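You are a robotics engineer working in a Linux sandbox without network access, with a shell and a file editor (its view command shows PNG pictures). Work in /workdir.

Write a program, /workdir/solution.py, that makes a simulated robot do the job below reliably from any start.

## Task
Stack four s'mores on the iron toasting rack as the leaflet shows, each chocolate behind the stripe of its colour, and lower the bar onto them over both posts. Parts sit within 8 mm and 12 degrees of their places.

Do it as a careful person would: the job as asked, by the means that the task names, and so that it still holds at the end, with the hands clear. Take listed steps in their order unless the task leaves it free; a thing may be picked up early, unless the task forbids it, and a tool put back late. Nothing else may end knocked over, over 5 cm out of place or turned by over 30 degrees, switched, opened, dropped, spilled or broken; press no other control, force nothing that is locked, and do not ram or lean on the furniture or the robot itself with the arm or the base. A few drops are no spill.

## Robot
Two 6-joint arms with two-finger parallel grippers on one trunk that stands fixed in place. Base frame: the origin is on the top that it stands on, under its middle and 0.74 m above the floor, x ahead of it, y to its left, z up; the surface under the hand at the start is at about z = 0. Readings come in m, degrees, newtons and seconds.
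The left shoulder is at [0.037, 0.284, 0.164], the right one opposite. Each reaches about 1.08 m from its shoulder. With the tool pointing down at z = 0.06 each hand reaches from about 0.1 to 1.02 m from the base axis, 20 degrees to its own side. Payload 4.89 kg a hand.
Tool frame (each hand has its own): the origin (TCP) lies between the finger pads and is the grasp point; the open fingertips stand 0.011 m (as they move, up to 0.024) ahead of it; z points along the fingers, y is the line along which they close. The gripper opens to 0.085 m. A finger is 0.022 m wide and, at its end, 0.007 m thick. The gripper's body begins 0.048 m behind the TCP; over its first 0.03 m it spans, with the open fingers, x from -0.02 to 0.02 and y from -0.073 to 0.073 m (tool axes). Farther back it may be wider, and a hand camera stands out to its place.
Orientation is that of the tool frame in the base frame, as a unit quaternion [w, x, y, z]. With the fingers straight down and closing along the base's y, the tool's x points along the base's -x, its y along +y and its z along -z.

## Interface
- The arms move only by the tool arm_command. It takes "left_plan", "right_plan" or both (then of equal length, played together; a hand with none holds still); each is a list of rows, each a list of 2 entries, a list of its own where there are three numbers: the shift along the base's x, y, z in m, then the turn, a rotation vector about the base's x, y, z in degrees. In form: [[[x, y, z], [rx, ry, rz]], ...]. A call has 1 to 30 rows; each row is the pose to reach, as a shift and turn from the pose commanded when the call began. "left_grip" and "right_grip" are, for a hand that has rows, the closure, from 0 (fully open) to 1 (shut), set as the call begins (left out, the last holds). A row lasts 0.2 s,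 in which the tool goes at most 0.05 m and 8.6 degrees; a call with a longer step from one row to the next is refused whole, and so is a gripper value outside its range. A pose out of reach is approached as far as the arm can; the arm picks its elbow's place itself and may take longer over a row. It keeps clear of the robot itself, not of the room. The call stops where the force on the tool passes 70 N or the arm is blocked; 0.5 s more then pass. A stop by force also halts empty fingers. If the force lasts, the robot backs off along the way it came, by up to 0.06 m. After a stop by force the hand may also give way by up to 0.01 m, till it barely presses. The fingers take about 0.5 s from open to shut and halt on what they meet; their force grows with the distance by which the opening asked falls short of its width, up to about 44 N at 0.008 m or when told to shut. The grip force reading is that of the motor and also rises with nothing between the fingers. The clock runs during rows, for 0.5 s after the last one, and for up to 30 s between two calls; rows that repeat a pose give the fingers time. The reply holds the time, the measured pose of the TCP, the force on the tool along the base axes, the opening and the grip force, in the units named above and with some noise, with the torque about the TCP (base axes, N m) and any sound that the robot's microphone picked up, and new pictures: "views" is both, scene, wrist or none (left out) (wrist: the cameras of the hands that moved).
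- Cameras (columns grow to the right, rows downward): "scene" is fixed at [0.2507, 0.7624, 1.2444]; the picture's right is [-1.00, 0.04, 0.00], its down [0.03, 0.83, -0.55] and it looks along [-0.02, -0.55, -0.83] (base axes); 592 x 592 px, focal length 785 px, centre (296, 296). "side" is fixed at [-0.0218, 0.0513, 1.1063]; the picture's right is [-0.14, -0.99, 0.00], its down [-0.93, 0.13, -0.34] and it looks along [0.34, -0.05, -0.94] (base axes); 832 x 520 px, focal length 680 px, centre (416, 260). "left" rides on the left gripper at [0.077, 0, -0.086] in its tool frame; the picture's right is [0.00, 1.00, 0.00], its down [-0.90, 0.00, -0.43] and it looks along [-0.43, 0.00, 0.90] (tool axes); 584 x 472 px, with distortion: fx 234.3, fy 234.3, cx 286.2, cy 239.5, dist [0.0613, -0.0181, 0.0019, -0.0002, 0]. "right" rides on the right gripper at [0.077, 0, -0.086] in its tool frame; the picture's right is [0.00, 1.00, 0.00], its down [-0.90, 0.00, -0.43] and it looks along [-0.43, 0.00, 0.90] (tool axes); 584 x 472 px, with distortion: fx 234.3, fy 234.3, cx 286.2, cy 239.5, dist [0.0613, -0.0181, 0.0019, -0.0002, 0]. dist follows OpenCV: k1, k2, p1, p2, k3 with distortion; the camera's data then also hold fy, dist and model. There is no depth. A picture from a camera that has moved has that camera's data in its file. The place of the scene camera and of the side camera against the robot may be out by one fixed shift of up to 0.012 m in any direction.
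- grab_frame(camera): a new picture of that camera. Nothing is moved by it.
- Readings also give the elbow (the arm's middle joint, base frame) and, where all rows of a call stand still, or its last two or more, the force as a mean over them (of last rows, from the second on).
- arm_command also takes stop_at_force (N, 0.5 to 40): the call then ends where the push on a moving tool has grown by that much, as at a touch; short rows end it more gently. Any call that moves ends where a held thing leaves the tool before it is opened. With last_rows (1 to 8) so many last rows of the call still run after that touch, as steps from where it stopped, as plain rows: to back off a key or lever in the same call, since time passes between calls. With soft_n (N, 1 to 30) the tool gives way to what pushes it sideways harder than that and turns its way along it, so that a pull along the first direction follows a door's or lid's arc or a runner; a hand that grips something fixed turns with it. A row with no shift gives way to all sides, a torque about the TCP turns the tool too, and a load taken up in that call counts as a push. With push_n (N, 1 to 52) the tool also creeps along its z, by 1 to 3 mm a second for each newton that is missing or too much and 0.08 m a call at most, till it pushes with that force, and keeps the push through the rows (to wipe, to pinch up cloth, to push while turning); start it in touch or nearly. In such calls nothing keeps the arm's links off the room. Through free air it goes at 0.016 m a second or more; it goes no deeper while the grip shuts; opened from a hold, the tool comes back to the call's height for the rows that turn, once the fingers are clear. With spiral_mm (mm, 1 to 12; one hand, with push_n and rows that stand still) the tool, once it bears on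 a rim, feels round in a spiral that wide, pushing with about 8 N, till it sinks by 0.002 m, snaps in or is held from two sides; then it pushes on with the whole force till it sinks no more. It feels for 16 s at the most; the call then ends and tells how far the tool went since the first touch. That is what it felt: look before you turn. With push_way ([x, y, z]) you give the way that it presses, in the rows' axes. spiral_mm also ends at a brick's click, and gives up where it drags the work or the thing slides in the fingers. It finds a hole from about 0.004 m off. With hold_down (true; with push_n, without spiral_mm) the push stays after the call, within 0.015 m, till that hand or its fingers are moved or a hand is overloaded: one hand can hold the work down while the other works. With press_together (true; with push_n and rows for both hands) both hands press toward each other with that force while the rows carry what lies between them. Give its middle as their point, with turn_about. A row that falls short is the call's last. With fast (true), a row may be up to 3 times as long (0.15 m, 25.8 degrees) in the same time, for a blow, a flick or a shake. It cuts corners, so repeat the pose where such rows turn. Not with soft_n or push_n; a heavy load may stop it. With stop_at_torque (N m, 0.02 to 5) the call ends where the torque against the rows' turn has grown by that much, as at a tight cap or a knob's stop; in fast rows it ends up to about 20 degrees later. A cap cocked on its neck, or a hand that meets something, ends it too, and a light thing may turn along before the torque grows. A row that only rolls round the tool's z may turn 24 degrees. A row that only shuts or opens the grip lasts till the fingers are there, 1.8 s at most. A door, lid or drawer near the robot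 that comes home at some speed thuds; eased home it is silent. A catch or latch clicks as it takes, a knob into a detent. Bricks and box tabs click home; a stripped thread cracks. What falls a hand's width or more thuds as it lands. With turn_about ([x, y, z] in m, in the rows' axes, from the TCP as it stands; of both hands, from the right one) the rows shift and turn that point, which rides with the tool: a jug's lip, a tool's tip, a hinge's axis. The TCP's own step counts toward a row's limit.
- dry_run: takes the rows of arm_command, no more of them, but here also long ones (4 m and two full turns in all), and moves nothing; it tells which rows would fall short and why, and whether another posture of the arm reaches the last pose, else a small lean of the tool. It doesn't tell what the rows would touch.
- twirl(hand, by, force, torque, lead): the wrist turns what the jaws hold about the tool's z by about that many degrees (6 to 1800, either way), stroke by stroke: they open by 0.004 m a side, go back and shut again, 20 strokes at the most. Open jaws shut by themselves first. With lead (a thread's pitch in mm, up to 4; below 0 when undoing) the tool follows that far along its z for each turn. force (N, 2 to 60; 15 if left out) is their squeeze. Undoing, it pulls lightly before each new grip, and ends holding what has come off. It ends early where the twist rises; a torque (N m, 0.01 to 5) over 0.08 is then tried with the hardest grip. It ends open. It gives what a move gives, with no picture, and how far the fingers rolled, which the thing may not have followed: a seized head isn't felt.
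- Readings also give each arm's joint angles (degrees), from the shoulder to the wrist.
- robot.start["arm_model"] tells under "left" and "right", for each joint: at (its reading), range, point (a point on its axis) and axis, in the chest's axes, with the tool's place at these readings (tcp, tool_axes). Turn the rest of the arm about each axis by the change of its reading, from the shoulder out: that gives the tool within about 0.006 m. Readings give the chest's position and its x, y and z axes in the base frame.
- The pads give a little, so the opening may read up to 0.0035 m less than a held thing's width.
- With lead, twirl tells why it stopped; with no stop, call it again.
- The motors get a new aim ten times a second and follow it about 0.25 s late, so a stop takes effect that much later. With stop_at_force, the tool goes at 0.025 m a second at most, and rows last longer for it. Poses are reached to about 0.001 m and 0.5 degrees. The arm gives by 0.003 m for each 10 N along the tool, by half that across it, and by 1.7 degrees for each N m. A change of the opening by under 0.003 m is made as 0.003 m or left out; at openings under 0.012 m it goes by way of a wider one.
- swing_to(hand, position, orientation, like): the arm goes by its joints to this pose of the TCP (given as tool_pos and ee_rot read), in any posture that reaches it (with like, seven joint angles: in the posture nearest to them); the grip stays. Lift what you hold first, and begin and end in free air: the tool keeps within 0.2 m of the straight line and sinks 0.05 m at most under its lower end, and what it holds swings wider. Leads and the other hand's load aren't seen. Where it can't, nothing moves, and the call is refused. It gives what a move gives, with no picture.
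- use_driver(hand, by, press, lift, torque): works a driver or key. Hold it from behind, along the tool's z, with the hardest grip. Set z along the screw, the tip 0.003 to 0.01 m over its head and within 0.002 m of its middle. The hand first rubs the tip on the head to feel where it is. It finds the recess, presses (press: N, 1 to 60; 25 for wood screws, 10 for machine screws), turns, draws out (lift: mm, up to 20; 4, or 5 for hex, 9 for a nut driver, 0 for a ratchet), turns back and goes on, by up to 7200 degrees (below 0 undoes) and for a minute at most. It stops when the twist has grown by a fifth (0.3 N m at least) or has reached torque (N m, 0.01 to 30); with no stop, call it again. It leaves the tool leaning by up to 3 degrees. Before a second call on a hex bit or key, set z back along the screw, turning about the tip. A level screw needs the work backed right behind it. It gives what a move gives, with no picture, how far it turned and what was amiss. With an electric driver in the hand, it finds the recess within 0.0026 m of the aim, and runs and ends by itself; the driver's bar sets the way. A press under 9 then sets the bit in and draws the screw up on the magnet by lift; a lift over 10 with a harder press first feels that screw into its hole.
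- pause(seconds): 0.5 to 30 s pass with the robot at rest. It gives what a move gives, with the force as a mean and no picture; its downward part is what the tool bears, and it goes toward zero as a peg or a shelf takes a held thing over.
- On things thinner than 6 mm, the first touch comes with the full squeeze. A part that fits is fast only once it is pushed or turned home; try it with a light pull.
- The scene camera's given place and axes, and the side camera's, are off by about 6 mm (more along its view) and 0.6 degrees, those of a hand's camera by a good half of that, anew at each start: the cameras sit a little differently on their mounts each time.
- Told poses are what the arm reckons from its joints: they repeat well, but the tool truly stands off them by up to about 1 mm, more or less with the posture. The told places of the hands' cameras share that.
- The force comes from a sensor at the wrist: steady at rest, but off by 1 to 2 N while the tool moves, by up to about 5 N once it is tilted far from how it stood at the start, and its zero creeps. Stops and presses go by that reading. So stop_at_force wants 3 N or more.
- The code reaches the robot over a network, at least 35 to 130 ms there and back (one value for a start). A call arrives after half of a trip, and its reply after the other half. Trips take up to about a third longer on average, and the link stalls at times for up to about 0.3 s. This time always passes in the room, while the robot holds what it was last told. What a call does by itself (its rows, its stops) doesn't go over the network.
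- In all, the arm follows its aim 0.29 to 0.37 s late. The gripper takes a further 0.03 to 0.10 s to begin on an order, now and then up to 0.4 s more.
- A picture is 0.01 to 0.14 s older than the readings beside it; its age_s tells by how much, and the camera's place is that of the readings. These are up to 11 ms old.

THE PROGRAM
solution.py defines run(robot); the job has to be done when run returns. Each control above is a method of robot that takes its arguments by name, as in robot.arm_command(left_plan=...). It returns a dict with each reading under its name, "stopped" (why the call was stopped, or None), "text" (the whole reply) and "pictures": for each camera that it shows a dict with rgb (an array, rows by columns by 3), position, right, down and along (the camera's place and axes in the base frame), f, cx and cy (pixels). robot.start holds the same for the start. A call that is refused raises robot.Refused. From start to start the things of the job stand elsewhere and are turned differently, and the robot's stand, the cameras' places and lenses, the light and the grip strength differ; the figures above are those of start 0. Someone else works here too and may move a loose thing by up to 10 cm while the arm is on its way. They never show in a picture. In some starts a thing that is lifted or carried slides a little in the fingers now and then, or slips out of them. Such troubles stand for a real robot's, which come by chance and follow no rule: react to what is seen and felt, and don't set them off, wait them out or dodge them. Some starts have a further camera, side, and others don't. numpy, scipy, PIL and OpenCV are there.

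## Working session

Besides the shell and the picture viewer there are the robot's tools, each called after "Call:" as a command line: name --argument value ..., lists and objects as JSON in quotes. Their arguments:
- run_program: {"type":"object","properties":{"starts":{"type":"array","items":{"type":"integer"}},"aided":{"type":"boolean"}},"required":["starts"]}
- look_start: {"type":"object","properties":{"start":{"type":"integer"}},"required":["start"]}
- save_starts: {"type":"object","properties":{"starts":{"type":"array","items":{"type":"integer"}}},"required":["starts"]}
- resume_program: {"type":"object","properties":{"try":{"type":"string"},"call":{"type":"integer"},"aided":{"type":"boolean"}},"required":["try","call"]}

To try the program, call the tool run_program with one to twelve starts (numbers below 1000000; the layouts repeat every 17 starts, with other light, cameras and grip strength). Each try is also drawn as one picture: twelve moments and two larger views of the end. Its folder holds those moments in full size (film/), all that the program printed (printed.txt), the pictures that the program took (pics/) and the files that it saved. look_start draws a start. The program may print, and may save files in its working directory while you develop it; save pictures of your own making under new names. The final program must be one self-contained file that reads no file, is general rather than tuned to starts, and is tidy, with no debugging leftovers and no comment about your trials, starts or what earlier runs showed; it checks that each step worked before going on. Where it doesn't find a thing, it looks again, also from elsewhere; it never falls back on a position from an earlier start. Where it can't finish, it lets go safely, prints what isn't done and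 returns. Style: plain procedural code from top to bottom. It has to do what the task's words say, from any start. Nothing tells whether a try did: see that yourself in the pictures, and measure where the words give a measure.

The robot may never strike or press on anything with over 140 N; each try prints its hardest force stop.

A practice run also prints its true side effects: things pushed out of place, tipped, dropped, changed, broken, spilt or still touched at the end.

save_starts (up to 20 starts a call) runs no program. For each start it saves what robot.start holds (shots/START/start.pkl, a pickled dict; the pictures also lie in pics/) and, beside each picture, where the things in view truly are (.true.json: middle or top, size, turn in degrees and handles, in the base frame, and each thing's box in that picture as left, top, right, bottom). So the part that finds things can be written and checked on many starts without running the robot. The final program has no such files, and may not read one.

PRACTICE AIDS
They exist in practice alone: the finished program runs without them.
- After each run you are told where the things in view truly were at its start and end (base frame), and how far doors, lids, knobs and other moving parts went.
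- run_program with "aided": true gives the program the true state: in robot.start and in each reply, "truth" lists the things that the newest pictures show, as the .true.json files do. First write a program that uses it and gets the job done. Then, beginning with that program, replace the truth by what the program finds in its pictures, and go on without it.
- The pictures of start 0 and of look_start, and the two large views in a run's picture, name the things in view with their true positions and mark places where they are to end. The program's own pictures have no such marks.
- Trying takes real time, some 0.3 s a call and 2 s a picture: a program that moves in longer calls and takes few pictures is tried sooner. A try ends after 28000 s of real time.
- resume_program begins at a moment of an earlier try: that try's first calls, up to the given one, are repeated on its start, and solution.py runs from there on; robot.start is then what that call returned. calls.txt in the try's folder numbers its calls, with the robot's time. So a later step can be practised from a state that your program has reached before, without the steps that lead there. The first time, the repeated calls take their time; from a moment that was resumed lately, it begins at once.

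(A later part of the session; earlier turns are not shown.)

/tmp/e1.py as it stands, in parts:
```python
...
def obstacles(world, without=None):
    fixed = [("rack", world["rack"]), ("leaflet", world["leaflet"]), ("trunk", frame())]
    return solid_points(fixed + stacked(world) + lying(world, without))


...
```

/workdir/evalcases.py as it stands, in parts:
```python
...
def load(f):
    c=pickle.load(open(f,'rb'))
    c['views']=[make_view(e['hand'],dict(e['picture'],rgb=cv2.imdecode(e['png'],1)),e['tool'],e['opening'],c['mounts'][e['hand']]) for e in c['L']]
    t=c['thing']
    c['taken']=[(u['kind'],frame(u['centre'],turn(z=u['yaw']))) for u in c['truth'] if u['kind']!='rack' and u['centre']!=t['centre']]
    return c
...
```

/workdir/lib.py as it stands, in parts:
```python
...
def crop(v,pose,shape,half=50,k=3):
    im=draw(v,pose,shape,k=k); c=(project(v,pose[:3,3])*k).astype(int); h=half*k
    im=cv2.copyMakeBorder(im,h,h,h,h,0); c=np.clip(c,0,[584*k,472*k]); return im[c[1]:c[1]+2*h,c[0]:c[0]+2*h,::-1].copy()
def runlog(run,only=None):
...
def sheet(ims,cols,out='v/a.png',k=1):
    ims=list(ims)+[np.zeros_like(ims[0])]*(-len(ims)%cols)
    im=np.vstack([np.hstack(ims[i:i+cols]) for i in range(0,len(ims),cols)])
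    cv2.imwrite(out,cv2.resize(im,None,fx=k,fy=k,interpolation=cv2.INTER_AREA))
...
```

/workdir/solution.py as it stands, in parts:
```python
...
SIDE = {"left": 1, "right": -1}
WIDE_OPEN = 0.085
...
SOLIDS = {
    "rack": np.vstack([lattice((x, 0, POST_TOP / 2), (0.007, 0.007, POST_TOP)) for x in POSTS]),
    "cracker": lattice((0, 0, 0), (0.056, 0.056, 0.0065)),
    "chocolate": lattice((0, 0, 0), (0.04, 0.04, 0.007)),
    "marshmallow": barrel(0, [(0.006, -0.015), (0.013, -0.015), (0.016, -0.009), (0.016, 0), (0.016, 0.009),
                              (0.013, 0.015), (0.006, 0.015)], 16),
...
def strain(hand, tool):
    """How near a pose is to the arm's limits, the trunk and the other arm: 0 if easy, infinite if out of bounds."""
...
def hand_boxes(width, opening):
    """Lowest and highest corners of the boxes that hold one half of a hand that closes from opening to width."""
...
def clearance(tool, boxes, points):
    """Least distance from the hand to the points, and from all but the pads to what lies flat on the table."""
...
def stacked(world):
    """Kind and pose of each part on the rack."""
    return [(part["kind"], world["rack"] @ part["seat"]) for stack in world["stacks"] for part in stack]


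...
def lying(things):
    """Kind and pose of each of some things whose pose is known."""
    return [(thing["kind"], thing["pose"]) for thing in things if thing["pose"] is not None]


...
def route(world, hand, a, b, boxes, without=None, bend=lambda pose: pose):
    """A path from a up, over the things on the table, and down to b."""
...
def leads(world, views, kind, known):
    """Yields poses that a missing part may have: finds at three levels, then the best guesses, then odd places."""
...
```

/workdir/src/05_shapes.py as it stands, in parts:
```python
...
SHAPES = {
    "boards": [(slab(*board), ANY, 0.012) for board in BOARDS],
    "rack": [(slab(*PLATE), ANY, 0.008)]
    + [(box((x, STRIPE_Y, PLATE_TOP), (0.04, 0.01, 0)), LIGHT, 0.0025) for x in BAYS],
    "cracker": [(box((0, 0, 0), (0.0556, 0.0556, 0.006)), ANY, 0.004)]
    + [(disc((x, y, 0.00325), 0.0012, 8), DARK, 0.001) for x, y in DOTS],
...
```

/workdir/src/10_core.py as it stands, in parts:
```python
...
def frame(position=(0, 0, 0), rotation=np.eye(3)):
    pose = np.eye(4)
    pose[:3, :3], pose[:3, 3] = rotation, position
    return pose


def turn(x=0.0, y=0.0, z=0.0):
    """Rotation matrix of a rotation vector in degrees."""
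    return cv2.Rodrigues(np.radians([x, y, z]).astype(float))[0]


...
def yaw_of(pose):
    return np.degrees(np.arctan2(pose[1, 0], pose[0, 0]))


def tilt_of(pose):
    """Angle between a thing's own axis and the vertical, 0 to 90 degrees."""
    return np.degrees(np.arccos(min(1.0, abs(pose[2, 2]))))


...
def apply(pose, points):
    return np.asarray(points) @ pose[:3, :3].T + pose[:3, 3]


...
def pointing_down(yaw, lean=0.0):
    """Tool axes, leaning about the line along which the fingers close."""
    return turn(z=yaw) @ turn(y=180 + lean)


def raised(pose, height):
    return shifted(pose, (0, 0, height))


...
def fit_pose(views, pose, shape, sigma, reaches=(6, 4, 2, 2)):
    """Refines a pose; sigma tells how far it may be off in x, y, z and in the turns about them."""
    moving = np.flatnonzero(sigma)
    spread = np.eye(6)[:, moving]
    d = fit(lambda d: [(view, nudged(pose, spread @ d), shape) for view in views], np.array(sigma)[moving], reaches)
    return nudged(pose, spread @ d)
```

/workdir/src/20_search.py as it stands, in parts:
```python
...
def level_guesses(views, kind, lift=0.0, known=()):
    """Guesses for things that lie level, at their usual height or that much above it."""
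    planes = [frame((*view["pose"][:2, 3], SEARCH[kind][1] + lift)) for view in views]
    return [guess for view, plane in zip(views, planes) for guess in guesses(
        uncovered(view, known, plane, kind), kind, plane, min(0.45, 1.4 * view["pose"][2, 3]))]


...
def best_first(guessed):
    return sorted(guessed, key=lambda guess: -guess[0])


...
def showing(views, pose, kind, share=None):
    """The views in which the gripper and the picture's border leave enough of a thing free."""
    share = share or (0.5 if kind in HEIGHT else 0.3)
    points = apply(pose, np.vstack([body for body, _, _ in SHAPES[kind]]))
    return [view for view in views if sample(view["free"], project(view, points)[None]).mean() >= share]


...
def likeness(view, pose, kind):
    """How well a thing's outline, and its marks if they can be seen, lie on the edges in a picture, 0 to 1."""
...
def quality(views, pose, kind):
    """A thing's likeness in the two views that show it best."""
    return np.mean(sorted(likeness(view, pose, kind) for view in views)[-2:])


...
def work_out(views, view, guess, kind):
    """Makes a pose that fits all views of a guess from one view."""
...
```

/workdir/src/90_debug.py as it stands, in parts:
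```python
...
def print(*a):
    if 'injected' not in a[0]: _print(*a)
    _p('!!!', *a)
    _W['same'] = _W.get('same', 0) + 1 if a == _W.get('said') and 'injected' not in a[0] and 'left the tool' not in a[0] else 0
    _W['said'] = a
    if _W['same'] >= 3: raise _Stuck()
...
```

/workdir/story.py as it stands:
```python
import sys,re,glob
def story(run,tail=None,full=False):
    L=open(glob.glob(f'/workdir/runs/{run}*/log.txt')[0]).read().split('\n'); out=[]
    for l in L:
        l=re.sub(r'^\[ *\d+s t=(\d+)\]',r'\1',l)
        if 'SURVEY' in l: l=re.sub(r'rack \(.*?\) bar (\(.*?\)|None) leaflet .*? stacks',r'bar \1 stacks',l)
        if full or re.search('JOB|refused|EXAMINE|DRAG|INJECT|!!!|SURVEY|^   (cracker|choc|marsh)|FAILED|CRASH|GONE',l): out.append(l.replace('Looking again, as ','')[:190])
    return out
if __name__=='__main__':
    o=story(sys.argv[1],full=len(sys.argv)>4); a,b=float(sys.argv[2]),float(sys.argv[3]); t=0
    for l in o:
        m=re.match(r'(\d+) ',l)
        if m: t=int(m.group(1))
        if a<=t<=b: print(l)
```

```bash
cd /workdir; cat > /tmp/a.py <<'E'
from lib import *
V,w=runlog('024_start149',only=lambda i,e: 236<=i<244)
V=[v for v in V if v]
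known=stacked(w)+[k for k in lying(w['loose']) if k[0]!='marshmallow']
w['surveys']=5
for kk in (known, known+[k for k in lying(w['loose']) if k[0]=='marshmallow'][:1]):
  for lead in leads(w,V,'marshmallow',kk):
    place=lead[:3,3]
    points, stations = obstacles(w), {hand: [] for hand in SIDE}
    for hand, yaw in product(SIDE, (-135, -45, 45, 135)):
        tools = (frame(place, pointing_down(yaw, lean)) @ frame((0, 0, -0.115)) for lean in (-12, 0, 15))
        stations[hand] += [tool for tool in tools if strain(hand, tool) < 2 and clearance(tool, hand_boxes(0.03, WIDE_OPEN), points) > 0.014][:1]
    print(place*1e3,{h:len(s) for h,s in stations.items()})
    for t in stations['left'][:1]:
        p=route(w,'left',frame((0.36, 0.5, 0.55), pointing_down(0)),t,hand_boxes(0.03, WIDE_OPEN))
        print('  rows',len(p),[(q[:3,3]*1e3).round().tolist()+[round(yaw_of(q))] for q in p[20:28]])
E
python3 - < /tmp/a.py; cat runs/024_start149/calls.txt | sed -n 737,741p; ls runs/024_start149/pics | head -5;  ls runs/024_start149/pics | wc -l
```

```text
[ 46.58 -45.41  15.6 ] {'left': 0, 'right': 0}
[ 46.56 -45.36  15.66] {'left': 0, 'right': 0}
[ 46.52 -45.38  15.57] {'left': 0, 'right': 0}
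[ 30.88 -41.29   0.  ] {'left': 0, 'right': 0}
[ 39.17 -51.63  20.  ] {'left': 0, 'right': 0}
[ 182.1  -127.56   20.  ] {'left': 4, 'right': 3}
  rows 30 [[361.0, 37.0, 241.0, 80], [341.0, 11.0, 224.0, 75], [320.0, -14.0, 208.0, 70], [296.0, -38.0, 191.0, 64], [271.0, -60.0, 174.0, 59], [244.0, -82.0, 158.0, 53], [222.0, -97.0, 145.0, 49], [207.0, -106.0, 137.0, 46]]
[ 94.63 225.98  20.  ] {'left': 2, 'right': 0}
  rows 29 [[167.0, 208.0, 227.0, 76], [150.0, 205.0, 210.0, 71], [132.0, 202.0, 192.0, 65], [115.0, 201.0, 175.0, 59], [98.0, 202.0, 157.0, 54], [86.0, 203.0, 144.0, 49], [78.0, 204.0, 135.0, 46], [74.0, 205.0, 131.0, 45]]
[764.56 453.44  15.  ] {'left': 4, 'right': 0}
  rows 29 [[685.0, 491.0, 224.0, 76], [702.0, 488.0, 207.0, 71], [720.0, 485.0, 189.0, 65], [737.0, 481.0, 171.0, 59], [755.0, 477.0, 154.0, 54], [768.0, 474.0, 141.0, 49], [777.0, 471.0, 132.0, 46], [781.0, 470.0, 127.0, 45]]
[ 182.1  -127.56   20.  ] {'left': 4, 'right': 3}
  rows 30 [[361.0, 37.0, 241.0, 80], [341.0, 11.0, 224.0, 75], [320.0, -14.0, 208.0, 70], [296.0, -38.0, 191.0, 64], [271.0, -60.0, 174.0, 59], [244.0, -82.0, 158.0, 53], [222.0, -97.0, 145.0, 49], [207.0, -106.0, 137.0, 46]]
[ 94.63 225.98  20.  ] {'left': 2, 'right': 0}
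  rows 29 [[167.0, 208.0, 227.0, 76], [150.0, 205.0, 210.0, 71], [132.0, 202.0, 192.0, 65], [115.0, 201.0, 175.0, 59], [98.0, 202.0, 157.0, 54], [86.0, 203.0, 144.0, 49], [78.0, 204.0, 135.0, 46], [74.0, 205.0, 131.0, 45]]
[114.84 -80.52  20.  ] {'left': 2, 'right': 2}
  rows 30 [[284.0, 42.0, 241.0, 147], [260.0, 21.0, 224.0, 145], [234.0, 1.0, 208.0, 143], [207.0, -17.0, 191.0, 141], [177.0, -33.0, 174.0, 140], [147.0, -47.0, 158.0, 138], [123.0, -56.0, 145.0, 136], [106.0, -61.0, 137.0, 135]]
737 2192.5 s arm_command
738 2193.8 s arm_command
739 2229.8 s arm_command
740 2236.2 s arm_command
741 2241.2 s arm_command
000_left.json
000_left.png
000_right.json
000_right.png
000_scene.json
824
```

```bash
cd /workdir; cat > /tmp/a.py <<'E'
from lib import *
seen={}
for f in sorted(glob.glob('runs/*/log.pkl'))[::-1]:
    s=int(f.split('start')[1].split('/')[0])
    if s%17 in seen or int(f[5:8])<10: continue
    try: L,w=pickle.load(open(f,'rb'))
    except Exception: continue
    if not isinstance(w,dict) or w.get('leaflet') is None or w.get('boards') is None: continue
    seen[s%17]=(s,w['leaflet'][:2,3].round(3),round(yaw_of(w['leaflet'])),w['boards'][:2,3].round(3),round(yaw_of(w['boards'])),w['rack'][:2,3].round(3),round(yaw_of(w['rack'])), None if w.get('bar_home') is None else (w['bar_home'][:2,3].round(3),round(yaw_of(w['bar_home']))))
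for k in sorted(seen): print(k,seen[k])
ims=[cv2.resize(cv2.imread(glob.glob(f'runs/*_start{s}/film/00_0s.png')[-1])[:,120:520],(330,330)) for s in range(140,156)]
sheet(ims,4)
E
python3 - < /tmp/a.py
```

```text
0 (153, array([ 0.51, -0.08]), 3, array([0.3, 0. ]), 0, array([ 0.26, -0.01]), -90, (array([ 0.35, -0.01]), 95))
1 (154, array([0.52, 0.1 ]), 6, array([ 0.3, -0. ]), 0, array([ 0.23, -0.  ]), -103, (array([0.36, 0.02]), 87))
2 (155, array([0.53, 0.23]), -5, array([0.3, 0.1]), 0, array([0.27, 0.1 ]), -90, (array([0.36, 0.12]), 87))
3 (122, array([0.53, 0.07]), -5, array([0.3, 0. ]), 0, array([ 0.29, -0.02]), -90, (array([0.37, 0.  ]), 88))
4 (140, array([0.57, 0.17]), -2, array([0.3, 0.1]), 0, array([0.28, 0.1 ]), -90, (array([0.36, 0.12]), 94))
5 (141, array([0.54, 0.03]), 0, array([0.3 , 0.05]), 0, array([0.17, 0.05]), -105, (array([0.34, 0.06]), 83))
6 (142, array([0.57, 0.16]), 0, array([0.3, 0.1]), 0, array([0.27, 0.1 ]), -91, (array([0.36, 0.1 ]), 90))
7 (143, array([0.53, 0.03]), 1, array([ 0.3, -0. ]), 0, array([ 0.15, -0.02]), 78, (array([ 0.33, -0.02]), 105))
8 (144, array([0.58, 0.06]), -1, array([0.3, 0. ]), 0, array([ 0.28, -0.02]), -90, (array([ 0.37, -0.01]), 93))
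9 (145, array([0.56, 0.12]), 6, array([0.3, 0.2]), 0, array([0.26, 0.2 ]), -86, (array([0.37, 0.19]), 86))
10 (146, array([0.5 , 0.14]), -6, array([0.25, 0.05]), 0, array([0.23, 0.04]), -90, (array([0.32, 0.03]), 89))
11 (147, array([0.56, 0.14]), -5, array([ 0.3, -0. ]), 0, array([0.23, 0.02]), -94, (array([0.32, 0.01]), 91))
12 (148, array([ 0.52, -0.06]), 1, array([0.3, 0. ]), 0, array([ 0.28, -0.  ]), -91, (array([ 0.36, -0.01]), 89))
13 (149, array([0.54, 0.08]), 0, array([0.3, 0. ]), 0, array([ 0.2 , -0.01]), -78, (array([0.34, 0.02]), 84))
14 (150, array([0.52, 0.08]), -3, array([0.3, 0.1]), 0, array([0.2 , 0.07]), -65, (array([0.37, 0.1 ]), 92))
15 (151, array([ 0.54, -0.03]), 4, array([0.3, 0. ]), 0, array([ 0.23, -0.01]), -99, (array([0.35, 0.02]), 96))
16 (152, array([0.57, 0.  ]), 1, array([0.3, 0. ]), 0, array([ 0.28, -0.01]), -89, (array([0.37, 0.01]), 91))
```

View /workdir/v/a.png

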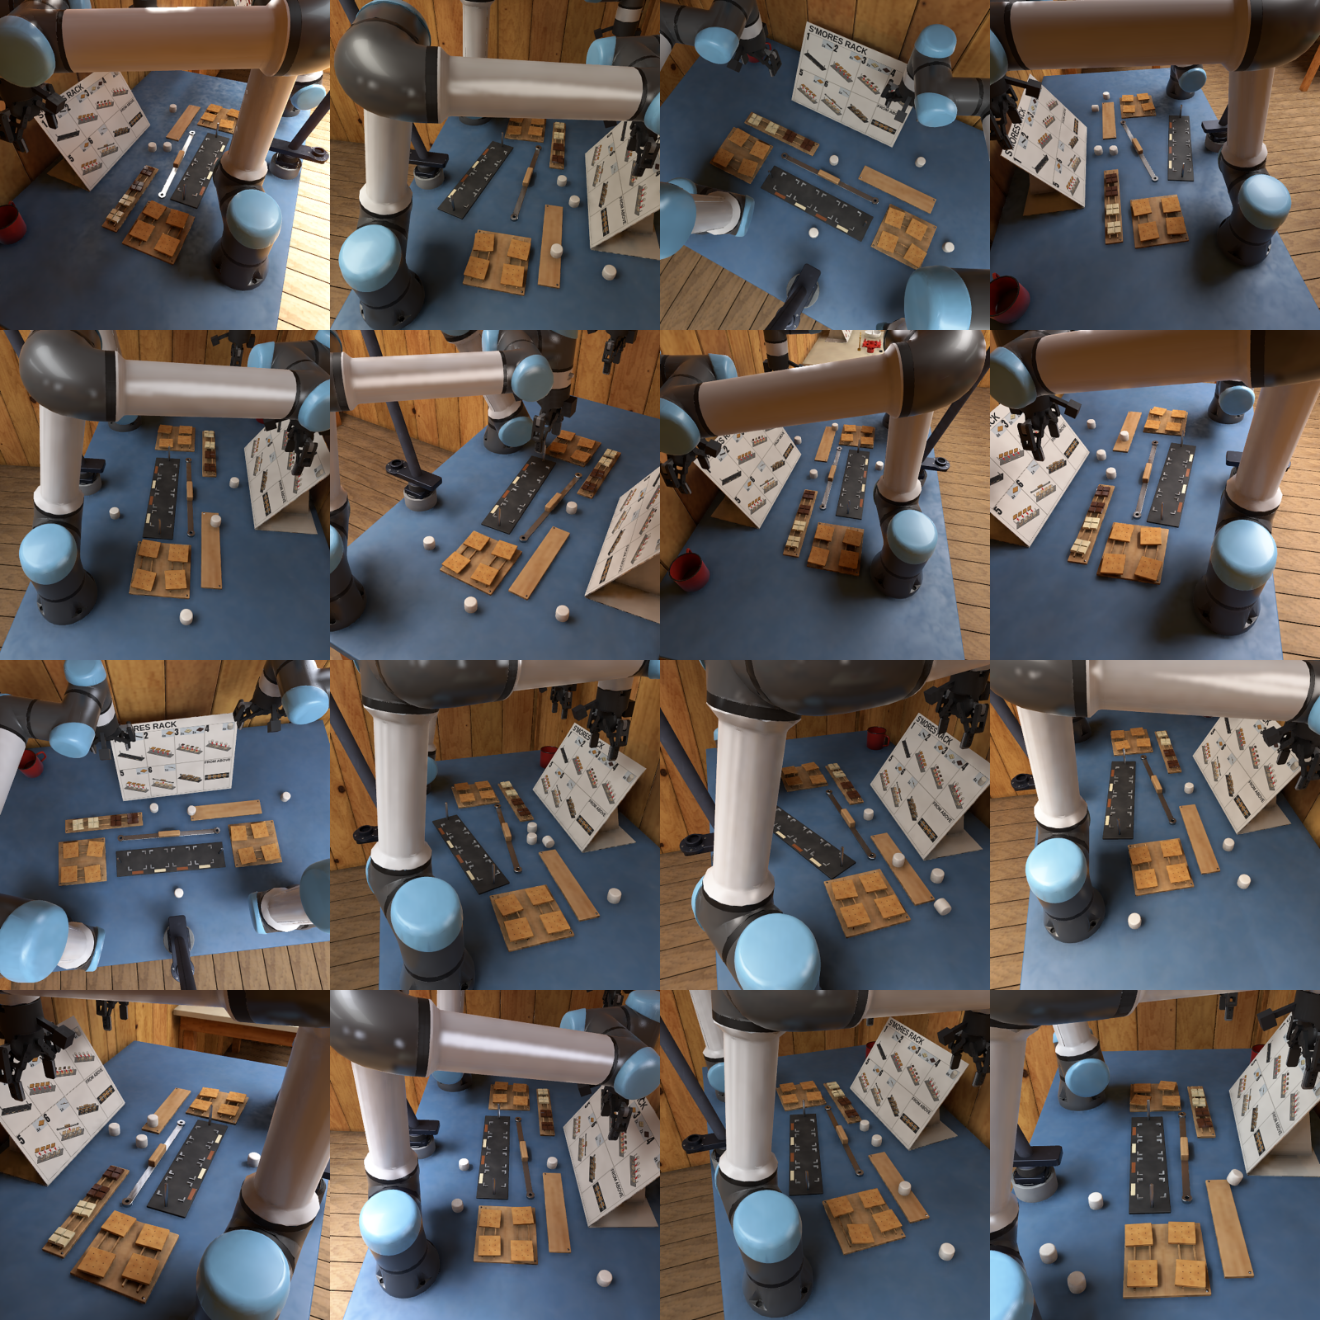

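```bash
cd /workdir; grep -n "" runs/024_start153/log.txt | sed -n '/t=17[0-9][0-9]/,/t=19[0-9][0-9]/p' | cut -c1-260 | head -40; awk '{t=$2+0} (t>1790 && t<1885)' runs/024_start153/calls.txt | tr '\n' ';'; cat > /tmp/a.py <<'E'
from lib import *
L,w=pickle.load(open('runs/024_start153/log.pkl','rb'))
for h,p in w['refused']: print(h,p[:3,3]*1e3,round(yaw_of(p)),round(tilt_of(p)),strain(h,p))
for i,e in enumerate(L):
    if 1790<e['t']<1890: print(i,e['hand'],round(e['t']),e['tool'][:3,3]*1e3,'yaw',round(yaw_of(e['tool'])),'tilt',round(tilt_of(e['tool'])))
seen={}
for f in sorted(glob.glob('runs/*/log.pkl'))[::-1]:
    s=int(f.split('start')[1].split('/')[0])
    if s%17 in seen or int(f[5:8])<18: continue
    L,w=pickle.load(open(f,'rb'))
    if not w.get('spots') or w['leaflet'] is None: continue
    P=np.array([p[:3,3] for k,p in w['spots']])
    seen[s%17]=(round(P[:,0].max()-w['leaflet'][0,3],3),P[:,0].min().round(3),P[:,1].min().round(3),P[:,1].max().round(3))
print(seen)
E
python3 - < /tmp/a.py
```

```text
310:[2363s t=1701]   lowered: left 0.9  off [-0.3 -0.1  0.9] F [-1.2, 0.3, 0.6] T [-0.04, -0.17, 0.02]
311:[2368s t=1704]   see FAILED 224 [ 3.3 -3.   0. ] like 0.45  TRUTH-est [-1.3 -1.5  4.5] yaw -8.9 tilt 35
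312:[2368s t=1704] !!! Looking again, as the marshmallow is not where it was.
313:[2392s t=1729]   still cracker (291.3,-45.5,15.9 yaw 0.6 tilt 30) views 4 q 0.18 of 0.42 GONE
314:[2394s t=1729]   still chocolate (259.9,-47.0,16.0 yaw -89.5 tilt 0) views 2 q 0.27 of 0.42 GONE
315:[2513s t=1782] EXAMINE cracker [295.3 -46.   13.6] views 233 236 (295.4,-45.7,14.9 yaw 0.5 tilt 27)  TRUTH-est [-0.4 -0.3  0.1] yaw -0.5 tilt 154
316:[2579s t=1837] EXAMINE marshmallow [249.3 -39.8  15. ] views 236 239 None 
317:[2596s t=1859] !!! Looking again, as the right arm fell short.
318:[2599s t=1862] !!! The hands are not clear yet, as the right arm fell short.
319:[2600s t=1863] !!! Looking again, as the arm was stopped in row 4 (left hand): the arm was blocked (arm near the other arm); the commanded pose is now the measured one.
320:[2603s t=1866] !!! The hands are not clear yet, as the right arm fell short.
321:[2604s t=1868] !!! Looking again, as the left arm fell short.
322:[2683s t=1946] EXAMINE marshmallow [257.7 -48.2  38.9] views 248 251 (257.8,-48.1,39.2 yaw 10.8 tilt 37)  TRUTH-est [ 0.2  0.1 -0.2] yaw -19.8 tilt 35
645 1817.6 s arm_command;646 1817.7 s grab_frame;647 1823.3 s arm_command;648 1823.5 s grab_frame;649 1829.3 s arm_command;650 1829.4 s grab_frame;651 1835.9 s arm_command;652 1837.2 s arm_command;653 1847.0 s arm_command;654 1850.7 s arm_command;655 1850.8 s grab_frame;656 1853.2 s arm_command;657 1857.5 s arm_command;658 1858.6 s arm_command;659 1859.9 s arm_command;660 1861.8 s arm_command;661 1863.2 s arm_command;662 1864.8 s arm_command;663 1866.5 s arm_command;664 1868.2 s arm_command;665 1874.6 s arm_command;666 1875.8 s arm_command;667 1878.3 s arm_command;668 1883.2 s arm_command;669 1883.4 s grab_frame;670 1883.5 s grab_frame;right [ 50.03 121.8  132.49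] 135 12 1.4083427499089827
right [ 360. -500.  550.] 180 0 0.0
right [ 360. -500.  550.] 180 0 0.0
left [436.12 405.51 250.  ] 180 0 0.0
left [190.45 -14.26  28.89] 92 42 0.04036748765800101
236 right 1818 [231.9 -22.4 127.1] yaw 135 tilt 12
237 right 1823 [232.4 -56.9 127.5] yaw -135 tilt 12
238 right 1829 [265.5 -56.8 127.7] yaw -45 tilt 12
239 right 1851 [ 67.  105.  135.5] yaw 45 tilt 0
240 left 1883 [453.  427.4 250.5] yaw -180 tilt 0
241 right 1883 [ 452.3 -141.6  250.1] yaw 180 tilt 0
242 left 1887 [452.4 158.4 250.1] yaw 180 tilt 0
243 right 1887 [ 453.2 -412.1  249.9] yaw 180 tilt 0
{2: (np.float64(-0.055), np.float64(0.067), np.float64(-0.273), np.float64(0.46)), 1: (np.float64(-0.066), np.float64(0.248), np.float64(-0.471), np.float64(0.37)), 0: (np.float64(0.023), np.float64(0.158), np.float64(-0.433), np.float64(0.373)), 16: (np.float64(-0.046), np.float64(0.128), np.float64(-0.362), np.float64(0.366)), 15: (np.float64(-0.032), np.float64(0.205), np.float64(-0.472), np.float64(0.365)), 14: (np.float64(-0.016), np.float64(0.253), np.float64(-0.294), np.float64(0.465)), 13: (np.float64(-0.013), np.float64(0.253), np.float64(-0.362), np.float64(0.367)), 12: (np.float64(-0.051), np.float64(0.148), np.float64(-0.461), np.float64(0.359)), 11: (np.float64(0.023), np.float64(0.25), np.float64(-0.366), np.float64(0.37)), 10: (np.float64(0.018), np.float64(0.134), np.float64(-0.305), np.float64(0.417)), 9: (np.float64(-0.005), np.float64(0.142), np.float64(-0.256), np.float64(0.56)), 8: (np.float64(-0.057), np.float64(0.127), np.float64(-0.453), np.float64(0.36)), 7: (np.float64(-0.037), np.float64(0.247), np.float64(-0.414), np.float64(0.359)), 6: (np.float64(-0.014), np.float64(0.17), np.float64(-0.353), np.float64(0.46)), 5: (np.float64(0.043), np.float64(0.245),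 np.float64(-0.309), np.float64(0.407)), 4: (np.float64(-0.054), np.float64(0.18), np.float64(-0.261), np.float64(0.46)), 3: (np.float64(0.002), np.float64(0.159), np.float64(-0.36), np.float64(0.363))}
```

```bash
cd /workdir; python3 story.py 024*149 1500 2000 | cut -c1-170 | head -30; echo ...; python3 story.py 024*149 2600 4000 | cut -c1-170 | head -70
```

```text
1532 JOB left cracker (257.4,366.8,18.2 yaw 2.6 tilt 0) -> bay 2 (210.9,-51.9,52.8 yaw -78.0 tilt 0) lean 12 hold [ 4.1  0.  18.9]
1586 SURVEY to view 232 bar (340.0,23.8,0.0 yaw 83.7 tilt 0) stacks [4, 4, 4, 4] loose 0 missing [0, 0, 0] 
1592 JOB left bar (340.0,23.8,0.0 yaw -96.3 tilt 0) -> bay None (202.5,-12.5,56.0 yaw -77.9 tilt 0) lean 0 hold [-0.   0.  29.6]
1619 INJECT bar 10 12 (203.4,-13.3,125.4 yaw 101.9 tilt 0)
1620 !!! injected drop.
1646   still bar (340.2,23.3,0.0 yaw -96.5 tilt 0) views 8 q 0.03 of 0.60 GONE
1646   still cracker (177.0,103.6,52.8 yaw -78.2 tilt 0) views 3 q 0.23 of 0.42 GONE
1646   still cracker (193.1,27.0,52.8 yaw -77.9 tilt 0) views 2 q 0.27 of 0.42 GONE
1646   still cracker (211.5,-53.0,52.8 yaw -78.3 tilt 0) views 2 q 0.22 of 0.42 GONE
1646   still cracker (226.8,-130.6,52.8 yaw 102.1 tilt 0) views 3 q 0.26 of 0.42 GONE
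1646   still cracker (177.0,103.6,52.8 yaw -78.2 tilt 0) views 3 q 0.23 of 0.42 GONE
1646   still cracker (193.1,27.0,52.8 yaw -77.9 tilt 0) views 2 q 0.27 of 0.42 GONE
1646   still cracker (211.5,-53.0,52.8 yaw -78.3 tilt 0) views 2 q 0.22 of 0.42 GONE
1646   still cracker (226.8,-130.6,52.8 yaw 102.1 tilt 0) views 3 q 0.26 of 0.42 GONE
1646   still marshmallow (211.2,-52.9,34.5 yaw -77.9 tilt 0) views 2 q 0.29 of 0.50 GONE
1646   still marshmallow (227.7,-131.4,34.5 yaw -77.6 tilt 0) views 3 q 0.41 of 0.50 GONE
1706 EXAMINE cracker [222.6 115.2  13.8] views 244 247 (222.7,115.2,12.0 yaw 11.6 tilt 21)  TRUTH-est [ 0.3 -0.2  1. ] yaw 0.4 tilt 21
1755 EXAMINE cracker [225.7 115.   18.3] views 247 250 None 
1810 EXAMINE cracker [243.4  44.6  20. ] views 250 253 (235.7,30.1,11.9 yaw 86.3 tilt 10)  TRUTH-est [14.3 -1.1 -1.9] yaw -0.3 tilt 12
1864 EXAMINE cracker [ 207.4 -171.5   20. ] views 253 256 None 
1919 EXAMINE cracker [207.3 -93.8  20. ] views 256 259 None 
1919   still marshmallow (211.2,-52.9,34.5 yaw -77.9 tilt 0) views 2 q 0.29 of 0.50 GONE
1919   still marshmallow (227.7,-131.4,34.5 yaw -77.6 tilt 0) views 3 q 0.41 of 0.50 GONE
1919   still chocolate (210.9,-52.7,16.0 yaw -78.1 tilt 0) views 2 q 0.19 of 0.42 GONE
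1919   still chocolate (227.8,-130.2,16.0 yaw -77.5 tilt 0) views 3 q 0.26 of 0.42 GONE
1975 EXAMINE cracker [229.9 -46.4  20.2] views 259 262 (229.9,-46.0,18.4 yaw -0.7 tilt 19)  TRUTH-est [ 0.1 -1.   0.6] yaw -0.3 tilt 17
...
2650 EXAMINE cracker [ 207.5 -171.4   20. ] views 305 308 None 
2705 EXAMINE cracker [211.3 -92.9  20. ] views 308 311 None 
2760 EXAMINE cracker [ 213.  -100.8   20. ] views 311 314 (225.0,-128.1,38.5 yaw 84.4 tilt 58)  TRUTH-est [-1.   0.1 -0.5] yaw -0.4 tilt 61
2822 EXAMINE marshmallow [293.6 169.2   0. ] views 314 318 None 
2866 EXAMINE marshmallow [ 178.8 -132.5   20. ] views 318 322 (199.8,-136.4,33.7 yaw 3.6 tilt 0)  TRUTH-est [ -6.8 162.4   0.3] yaw 32.4 tilt 0
2866 SURVEY to view 322 bar (261.9,-12.2,0.0 yaw 81.4 tilt 0) stacks [3, 3, 2, 2] loose 6 missing [0, 0, 0] 
   cracker (222.7,115.2,12.0 yaw 11.6 tilt 21) 136
   cracker (235.7,30.1,11.9 yaw 86.3 tilt 10) 135
   cracker (229.9,-46.0,18.4 yaw -0.7 tilt 19) 88
   marshmallow (46.5,-45.4,15.6 yaw 93.2 tilt 90) 111
   cracker (225.0,-128.1,38.5 yaw 84.4 tilt 58) 47
   marshmallow (199.8,-136.4,33.7 yaw 3.6 tilt 0) 201
2866 JOB left cracker (225.0,-128.1,38.5 yaw -6.8 tilt 58) -> bay None (340.3,276.9,18.2 yaw 85.2 tilt 0) lean 40 hold [-28.7   0.   19.5]
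2896 !!! the cracker has slid in the fingers.
2997 EXAMINE cracker [225.3 115.8  18.3] views 333 336 None 
3042 EXAMINE cracker [  34.5 -240.8   20. ] views 336 337 None 
3082 EXAMINE cracker [ 208.6 -175.1   20. ] views 337 340 None 
3082 EXAMINE cracker [46.5 -9.2 20. ] views 332 340 None 
3198 EXAMINE cracker [225.3 115.8  18.3] views 352 355 None 
3253 EXAMINE cracker [215.5 -91.8  20. ] views 355 358 None 
3308 EXAMINE cracker [216.3 -95.7  20. ] views 358 361 None 
3308 EXAMINE cracker [26.4 27.4 20. ] views 344 361 None 
3308 SURVEY to view 361 bar (261.7,-11.8,0.0 yaw 81.4 tilt 0) stacks [3, 3, 2, 2] loose 5 missing [1, 0, 0] 
3308 JOB right marshmallow (199.8,-136.4,33.7 yaw 3.6 tilt 0) -> bay 3 (227.7,-130.1,34.5 yaw -78.0 tilt 0) lean 0 hold [-0.   0.  18.2]
3361 !!! the arm was stopped in row 28 (right hand): the held thing left the tool; the commanded pose is now the measured one.
3397   still chocolate (228.0,-129.8,16.0 yaw -77.5 tilt 0) views 3 q 0.23 of 0.42 GONE
3457 EXAMINE cracker [225.6 116.   18.3] views 371 374 None 
3512 EXAMINE cracker [216.2 -95.7  20. ] views 374 377 None 
3567 EXAMINE cracker [215.3 -91.8  20. ] views 377 380 None 
3567 EXAMINE cracker [49.6 -4.3 20. ] views 370 380 None 
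3640 EXAMINE marshmallow [ 201.1 -131.8   45.3] views 380 384 (201.7,-132.5,44.8 yaw 9.0 tilt 13)  TRUTH-est [ -8.7 158.5 -10.8] yaw 26.0 tilt 0
3723 EXAMINE cracker [232.4 -44.8  27.8] views 396 399 None 
3778 EXAMINE cracker [225.6 116.   18.3] views 399 402 None 
3833 EXAMINE cracker [219.3 -91.   20. ] views 402 405 None 
3888 EXAMINE cracker [220.1 -94.9  20. ] views 405 408 None 
3888 EXAMINE cracker [26.4 27.4 20. ] views 385 408 None 
```

```bash
cd /workdir; for s in 148 152 153 155; do echo == $s; grep -n "INJECT bar" -A14 runs/024_start$s/log.txt | tail -15 | cut -c1-200; done
```

```text
== 148
261:[1868s t=1272] INJECT bar 8 11 (275.8,-2.6,125.4 yaw -90.6 tilt 0)
262-[1869s t=1274] !!! Looking again, as injected drop.
263-[1869s t=1274]   not holding 0.1 0.0304
264-[1895s t=1300]   still bar (362.8,-8.0,0.0 yaw 88.3 tilt 0) views 8 q 0.13 of 0.60 GONE
265-[1914s t=1300]   still cracker (277.8,119.3,52.8 yaw -91.2 tilt 0) views 4 q 0.28 of 0.42 GONE
266-[1917s t=1300]   still cracker (277.1,39.1,52.8 yaw -90.8 tilt 0) views 3 q 0.21 of 0.42 GONE
267-[1920s t=1300]   still cracker (275.4,-41.9,52.8 yaw -91.1 tilt 0) views 3 q 0.34 of 0.42 GONE
268-[1922s t=1300]   still cracker (275.0,-120.4,52.8 yaw -90.6 tilt 0) views 3 q 0.33 of 0.42 GONE
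269-[1926s t=1300]   still cracker (277.8,119.3,52.8 yaw -91.2 tilt 0) views 4 q 0.28 of 0.42 GONE
270-[1930s t=1300]   still cracker (277.1,39.1,52.8 yaw -90.8 tilt 0) views 3 q 0.21 of 0.42 GONE
271-[1937s t=1300]   still cracker (275.4,-41.9,52.8 yaw -91.1 tilt 0) views 3 q 0.34 of 0.42 GONE
272-[1943s t=1300]   still cracker (275.0,-120.4,52.8 yaw -90.6 tilt 0) views 3 q 0.33 of 0.42 GONE
273-[1945s t=1300]   still marshmallow (278.5,39.6,34.5 yaw 89.5 tilt 0) views 4 q 0.43 of 0.50 GONE
274-[2001s t=1359] EXAMINE cracker [341.8 -40.    7.4] views 190 193 (342.9,-39.7,6.2 yaw 83.8 tilt 7)  TRUTH-est [-0.9 -1.3  0.8] yaw 0.2 tilt 174
275-[2033s t=1395] EXAMINE cracker [ 349.  -116.8    3.2] views 193 197 (348.8,-116.4,3.2 yaw 87.4 tilt 0)  TRUTH-est [-0.8 -1.6 -0.2] yaw -0.4 tilt 180
== 152
342:[2616s t=1908] INJECT bar 7 11 (282.4,-15.4,125.5 yaw -88.5 tilt 0)
343-[2617s t=1909] !!! Looking again, as injected drop.
344-[2617s t=1909]   not holding 0.1 0.0304
345-[2643s t=1934]   still bar (366.3,9.8,0.0 yaw 90.7 tilt 0) views 8 q 0.27 of 0.60 GONE
346-[2659s t=1934] SURVEY to view 276 rack (281.9,-15.1,0.0 yaw -88.6 tilt 0) bar (357.1,2.5,0.0 yaw 90.9 tilt 0) leaflet (573.0,2.8,0.0 yaw 1.4 tilt 0) white [np.False_, np.True_, np.False_, np.True_
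347-[2659s t=1934] !!! Looking again, as neither arm can carry the bar.
348-[2689s t=1975]   still bar (357.1,2.5,0.0 yaw 90.9 tilt 0) views 8 q 0.70 of 0.60 
349-[2692s t=1975] SURVEY to view 284 rack (282.1,-15.2,0.0 yaw -88.6 tilt 0) bar (356.8,1.5,0.0 yaw 90.7 tilt 0) leaflet (573.0,2.8,0.0 yaw 1.4 tilt 0) white [np.False_, np.True_, np.False_, np.True_
350-[2693s t=1975] !!! Looking again, as neither arm can carry the bar.
351-[2716s t=2002]   still bar (356.8,1.5,0.0 yaw 90.7 tilt 0) views 8 q 0.64 of 0.60 
352-[2717s t=2002] SURVEY to view 292 rack (281.9,-15.1,0.0 yaw -88.5 tilt 0) bar (357.5,0.7,0.0 yaw 90.7 tilt 0) leaflet (573.0,2.8,0.0 yaw 1.4 tilt 0) white [np.False_, np.True_, np.False_, np.True_
353-[2717s t=2002] !!! Looking again, as neither arm can carry the bar.
354-[2740s t=2028]   still bar (357.5,0.7,0.0 yaw 90.7 tilt 0) views 8 q 0.69 of 0.60 
355-[2741s t=2028] SURVEY to view 300 rack (282.0,-15.2,0.0 yaw -88.6 tilt 0) bar (357.0,1.7,0.0 yaw 90.9 tilt 0) leaflet (573.0,2.8,0.0 yaw 1.4 tilt 0) white [np.False_, np.True_, np.False_, np.True_
356-[2742s t=2028] !!! Looking again, as neither arm can carry the bar.
== 153
260:[1741s t=1244] INJECT bar 9 11 (258.9,-6.5,125.5 yaw -90.2 tilt 0)
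261-[1742s t=1245] !!! Looking again, as injected drop.
262-[1742s t=1245]   not holding 0.1 0.0304
263-[1770s t=1272]   still bar (349.1,-8.2,0.0 yaw 95.4 tilt 0) views 8 q 0.29 of 0.60 GONE
264-[1789s t=1272]   still cracker (258.7,113.5,52.8 yaw -90.0 tilt 0) views 3 q 0.26 of 0.42 GONE
265-[1792s t=1272]   still cracker (258.6,34.0,52.8 yaw -90.3 tilt 0) views 2 q 0.25 of 0.42 GONE
266-[1794s t=1272]   still cracker (259.2,-46.7,52.8 yaw -90.2 tilt 0) views 2 q 0.25 of 0.42 GONE
267-[1799s t=1272]   still cracker (258.7,113.5,52.8 yaw -90.0 tilt 0) views 3 q 0.26 of 0.42 GONE
268-[1802s t=1272]   still cracker (258.6,34.0,52.8 yaw -90.3 tilt 0) views 2 q 0.25 of 0.42 GONE
269-[1804s t=1272]   still cracker (259.2,-46.7,52.8 yaw -90.2 tilt 0) views 2 q 0.25 of 0.42 GONE
270-[1805s t=1272]   still marshmallow (259.4,113.6,34.5 yaw 90.1 tilt 0) views 4 q 0.37 of 0.50 GONE
271-[1806s t=1272]   still marshmallow (259.0,33.0,34.5 yaw -89.7 tilt 0) views 2 q 0.30 of 0.50 GONE
272-[1806s t=1272]   still marshmallow (258.9,-46.4,34.5 yaw -89.8 tilt 0) views 2 q 0.28 of 0.50 GONE
273-[1856s t=1332] EXAMINE cracker [312.4  39.6  21.2] views 190 193 (312.6,41.0,23.2 yaw 86.1 tilt 20)  TRUTH-est [-0.6 -1.   0.8] yaw 0.9 tilt 159
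274-[1908s t=1360] EXAMINE cracker [291.4 -44.9  12.9] views 193 196 (291.3,-45.5,15.9 yaw 0.6 tilt 30)  TRUTH-est [-0.3 -0.5  1.1] yaw -0.6 tilt 150
== 155
288:[2204s t=1607] INJECT bar 9 11 (274.4,99.1,125.3 yaw 90.1 tilt 0)
289-[2205s t=1608] !!! Looking again, as injected drop.
290-[2205s t=1608]   not holding 0.1 0.0304
291-[2230s t=1633]   still bar (365.2,120.6,0.0 yaw -93.2 tilt 0) views 7 q 0.37 of 0.60 GONE
292-[2249s t=1633]   still cracker (273.6,140.3,52.8 yaw -90.0 tilt 0) views 4 q 0.38 of 0.42 GONE
293-[2254s t=1633]   still cracker (273.7,59.3,52.8 yaw -90.3 tilt 0) views 4 q 0.37 of 0.42 GONE
294-[2262s t=1633]   still cracker (274.3,-20.2,52.8 yaw -90.4 tilt 0) views 4 q 0.29 of 0.42 GONE
295-[2268s t=1633]   still cracker (273.6,140.3,52.8 yaw -90.0 tilt 0) views 4 q 0.38 of 0.42 GONE
296-[2272s t=1633]   still cracker (273.7,59.3,52.8 yaw -90.3 tilt 0) views 4 q 0.37 of 0.42 GONE
297-[2276s t=1633]   still cracker (274.3,-20.2,52.8 yaw -90.4 tilt 0) views 4 q 0.29 of 0.42 GONE
298-[2278s t=1633]   still marshmallow (274.0,137.7,34.5 yaw -90.2 tilt 0) views 5 q 0.35 of 0.50 GONE
299-[2280s t=1633]   still marshmallow (273.2,59.5,34.5 yaw 89.8 tilt 0) views 4 q 0.43 of 0.50 GONE
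300-[2354s t=1692] EXAMINE cracker [343.  -14.3   7.5] views 244 247 (343.2,-14.1,7.1 yaw 82.8 tilt 0)  TRUTH-est [0.8 0.1 0.9] yaw 0.2 tilt 178
301-[2392s t=1743] EXAMINE cracker [333.6 144.8  25. ] views 247 251 (333.5,144.8,24.7 yaw 15.8 tilt 23)  TRUTH-est [0.5 1.2 1.3] yaw -1.8 tilt 157
302-[2416s t=1771] EXAMINE cracker [346.8  42.6  20. ] views 251 254 (346.7,42.2,19.8 yaw 76.3 tilt 28)  TRUTH-est [1.3 0.8 1.2] yaw 1.7 tilt 153
```

```bash
cd /workdir; cat > /tmp/a.py <<'E'
from lib import *
ims=[]
for run in ('024_start148','024_start152','024_start153','024_start155','024_start149','023_start140','023_start143'):
    L,w=pickle.load(open(f'runs/{run}/log.pkl','rb'))
    n=len(L)
    # last full survey round: 8 views at the survey stations
    idx=[i for i,e in enumerate(L) if abs(e['tool'][2,3]-0.25)<0.003 and e['hand']=='left' and e['tool'][1,3]>0.38]
    i0=idx[-1] if run<'023_z' or 1 else idx[0]
    V,w=runlog(run,only=lambda i,e: i0<=i<i0+8); V=[v for v in V if v]
    g=best_first(level_guesses(V,'bar'))[0]
    base=work_out(V,g[1],g[2],'bar')
    print(run,'level',base[:3,3]*1e3,yaw_of(base),'q %.2f mean %.2f'%(quality(V,base,'bar'),np.mean([likeness(v,base,'bar') for v in showing(V,base,'bar')])))
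    S=showing(V,base,'bar')
    best=None
    for r in (0,30,-30,90,-90,180):
        st=base@frame((0,0,0.005))@frame(rotation=turn(x=r))@frame((0,0,-0.005))
        st=raised(st,-min(apply(st,SOLIDS['bar'])[:,2].min(),0)) if r else st
        p=fit_pose(S,st,SHAPES['bar'],(0.005,0.005,0.005,15,15,3),(8,5,3,2))
        q=np.mean([likeness(v,p,'bar') for v in S])
        roll=np.degrees(np.arctan2(p[2,1],p[2,2]))
        print('   r',r,p[:3,3]*1e3,'roll %.0f pitch %.1f q %.2f mean %.2f'%(roll,np.degrees(np.arcsin(p[2,0])),quality(S,p,'bar'),q))
        if best is None or q>best[0]: best=(q,p)
    v=max(S,key=lambda v:likeness(v,best[1],'bar'))
    ims.append(crop(v,best[1],SHAPES['bar'],110,2))
sheet(ims,4)
E
python3 - < /tmp/a.py
```

```text
024_start148 level [395.46  -5.97   0.  ] 88.66489308121984 q 0.69 mean 0.63
   r 0 [395.97  -5.55   3.68] roll -23 pitch -0.2 q 0.84 mean 0.73
   r 30 [395.62  -5.83   2.28] roll -9 pitch -0.6 q 0.78 mean 0.68
   r -30 [395.73  -5.75   5.06] roll -23 pitch 0.3 q 0.87 mean 0.75
   r 90 [392.7   -5.3   13.15] roll 144 pitch 0.3 q 0.74 mean 0.63
   r -90 [406.29  -5.91  14.34] roll -103 pitch -0.2 q 0.76 mean 0.64
   r 180 [393.59  -6.7   14.82] roll 179 pitch 0.4 q 0.76 mean 0.66
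024_start152 level [357.05  -0.89   0.  ] 90.92026493935019 q 0.68 mean 0.60
   r 0 [356.47  -0.47  -0.4 ] roll 16 pitch -0.9 q 0.69 mean 0.64
   r 30 [356.32  -0.85  -0.38] roll 20 pitch -0.4 q 0.70 mean 0.63
   r -30 [357.31  -1.42   1.14] roll -5 pitch -1.3 q 0.70 mean 0.60
   r 90 [346.46  -3.96  12.67] roll 93 pitch -0.1 q 0.88 mean 0.78
   r -90 [359.17  -3.32  14.28] roll -130 pitch 0.1 q 0.72 mean 0.60
   r 180 [357.83  -3.58  21.75] roll 164 pitch -0.5 q 0.67 mean 0.58
024_start153 level [338.31  -9.05   0.  ] 86.9684715256214 q 0.86 mean 0.83
   r 0 [338.32  -9.01   0.49] roll 0 pitch -0.0 q 0.87 mean 0.83
   r 30 [338.31  -9.01   0.46] roll 1 pitch -0.0 q 0.87 mean 0.83
   r -30 [338.32  -9.01   0.48] roll 0 pitch -0.0 q 0.87 mean 0.83
   r 90 [329.39  -8.47  10.78] roll 90 pitch 0.8 q 0.57 mean 0.44
   r -90 [346.15  -9.8   14.62] roll -97 pitch 0.0 q 0.53 mean 0.46
   r 180 [338.16  -8.69  15.9 ] roll 179 pitch 0.7 q 0.78 mean 0.66
024_start155 level [352.92 100.42   0.  ] 90.32200167936767 q 0.85 mean 0.82
   r 0 [352.89 100.4    0.35] roll 0 pitch -0.1 q 0.85 mean 0.83
   r 30 [352.81 100.4    0.33] roll 1 pitch -0.1 q 0.85 mean 0.83
   r -30 [353.04 100.41   0.38] roll -1 pitch -0.1 q 0.85 mean 0.83
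   r 90 [340.59  99.79  11.85] roll 81 pitch -1.6 q 0.72 mean 0.54
   r -90 [360.15 100.08  14.42] roll -103 pitch -0.6 q 0.47 mean 0.43
   r 180 [353.03  99.66  15.84] roll 177 pitch -0.6 q 0.84 mean 0.69
024_start149 level [263.6  -11.48   0.  ] 80.93464124030702 q 0.74 mean 0.60
   r 0 [264.08 -10.76  11.47] roll 14 pitch -1.8 q 0.83 mean 0.73
   r 30 [263.98 -10.74  11.2 ] roll 14 pitch -1.7 q 0.83 mean 0.74
   r -30 [264.19 -10.51  11.29] roll 12 pitch -1.7 q 0.84 mean 0.73
   r 90 [256.25 -10.45   5.26] roll 79 pitch -0.5 q 0.52 mean 0.47
   r -90 [268.59 -10.8   22.  ] roll -133 pitch -1.6 q 0.64 mean 0.57
   r 180 [265.76 -10.98  20.21] roll -174 pitch -2.5 q 0.75 mean 0.70
023_start140 level [359.74 114.8    0.  ] 94.32242395684352 q 0.87 mean 0.85
   r 0 [359.53 114.71  -0.18] roll 2 pitch 0.4 q 0.89 mean 0.84
   r 30 [359.52 114.73  -0.19] roll 2 pitch 0.4 q 0.89 mean 0.84
   r -30 [359.55 114.7   -0.25] roll 2 pitch 0.4 q 0.89 mean 0.84
   r 90 [350.88 113.34   9.74] roll 89 pitch -0.3 q 0.59 mean 0.53
   r -90 [366.65 113.95  11.23] roll -103 pitch 0.3 q 0.51 mean 0.45
   r 180 [358.89 114.73  18.57] roll 173 pitch 0.2 q 0.81 mean 0.64
023_start143 level [325.34 -21.24   0.  ] 104.75055225813483 q 0.88 mean 0.82
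   r 0 [325.3  -21.3   -0.06] roll 0 pitch -0.1 q 0.88 mean 0.82
   r 30 [325.3  -21.3   -0.05] roll 0 pitch -0.1 q 0.88 mean 0.82
   r -30 [325.31 -21.31  -0.06] roll 0 pitch -0.1 q 0.88 mean 0.82
   r 90 [317.45 -23.06  13.55] roll 98 pitch -2.1 q 0.56 mean 0.43
   r -90 [330.   -20.3   15.84] roll -116 pitch 0.3 q 0.57 mean 0.49
   r 180 [325.9  -20.97  19.56] roll -179 pitch 0.3 q 0.76 mean 0.53
```

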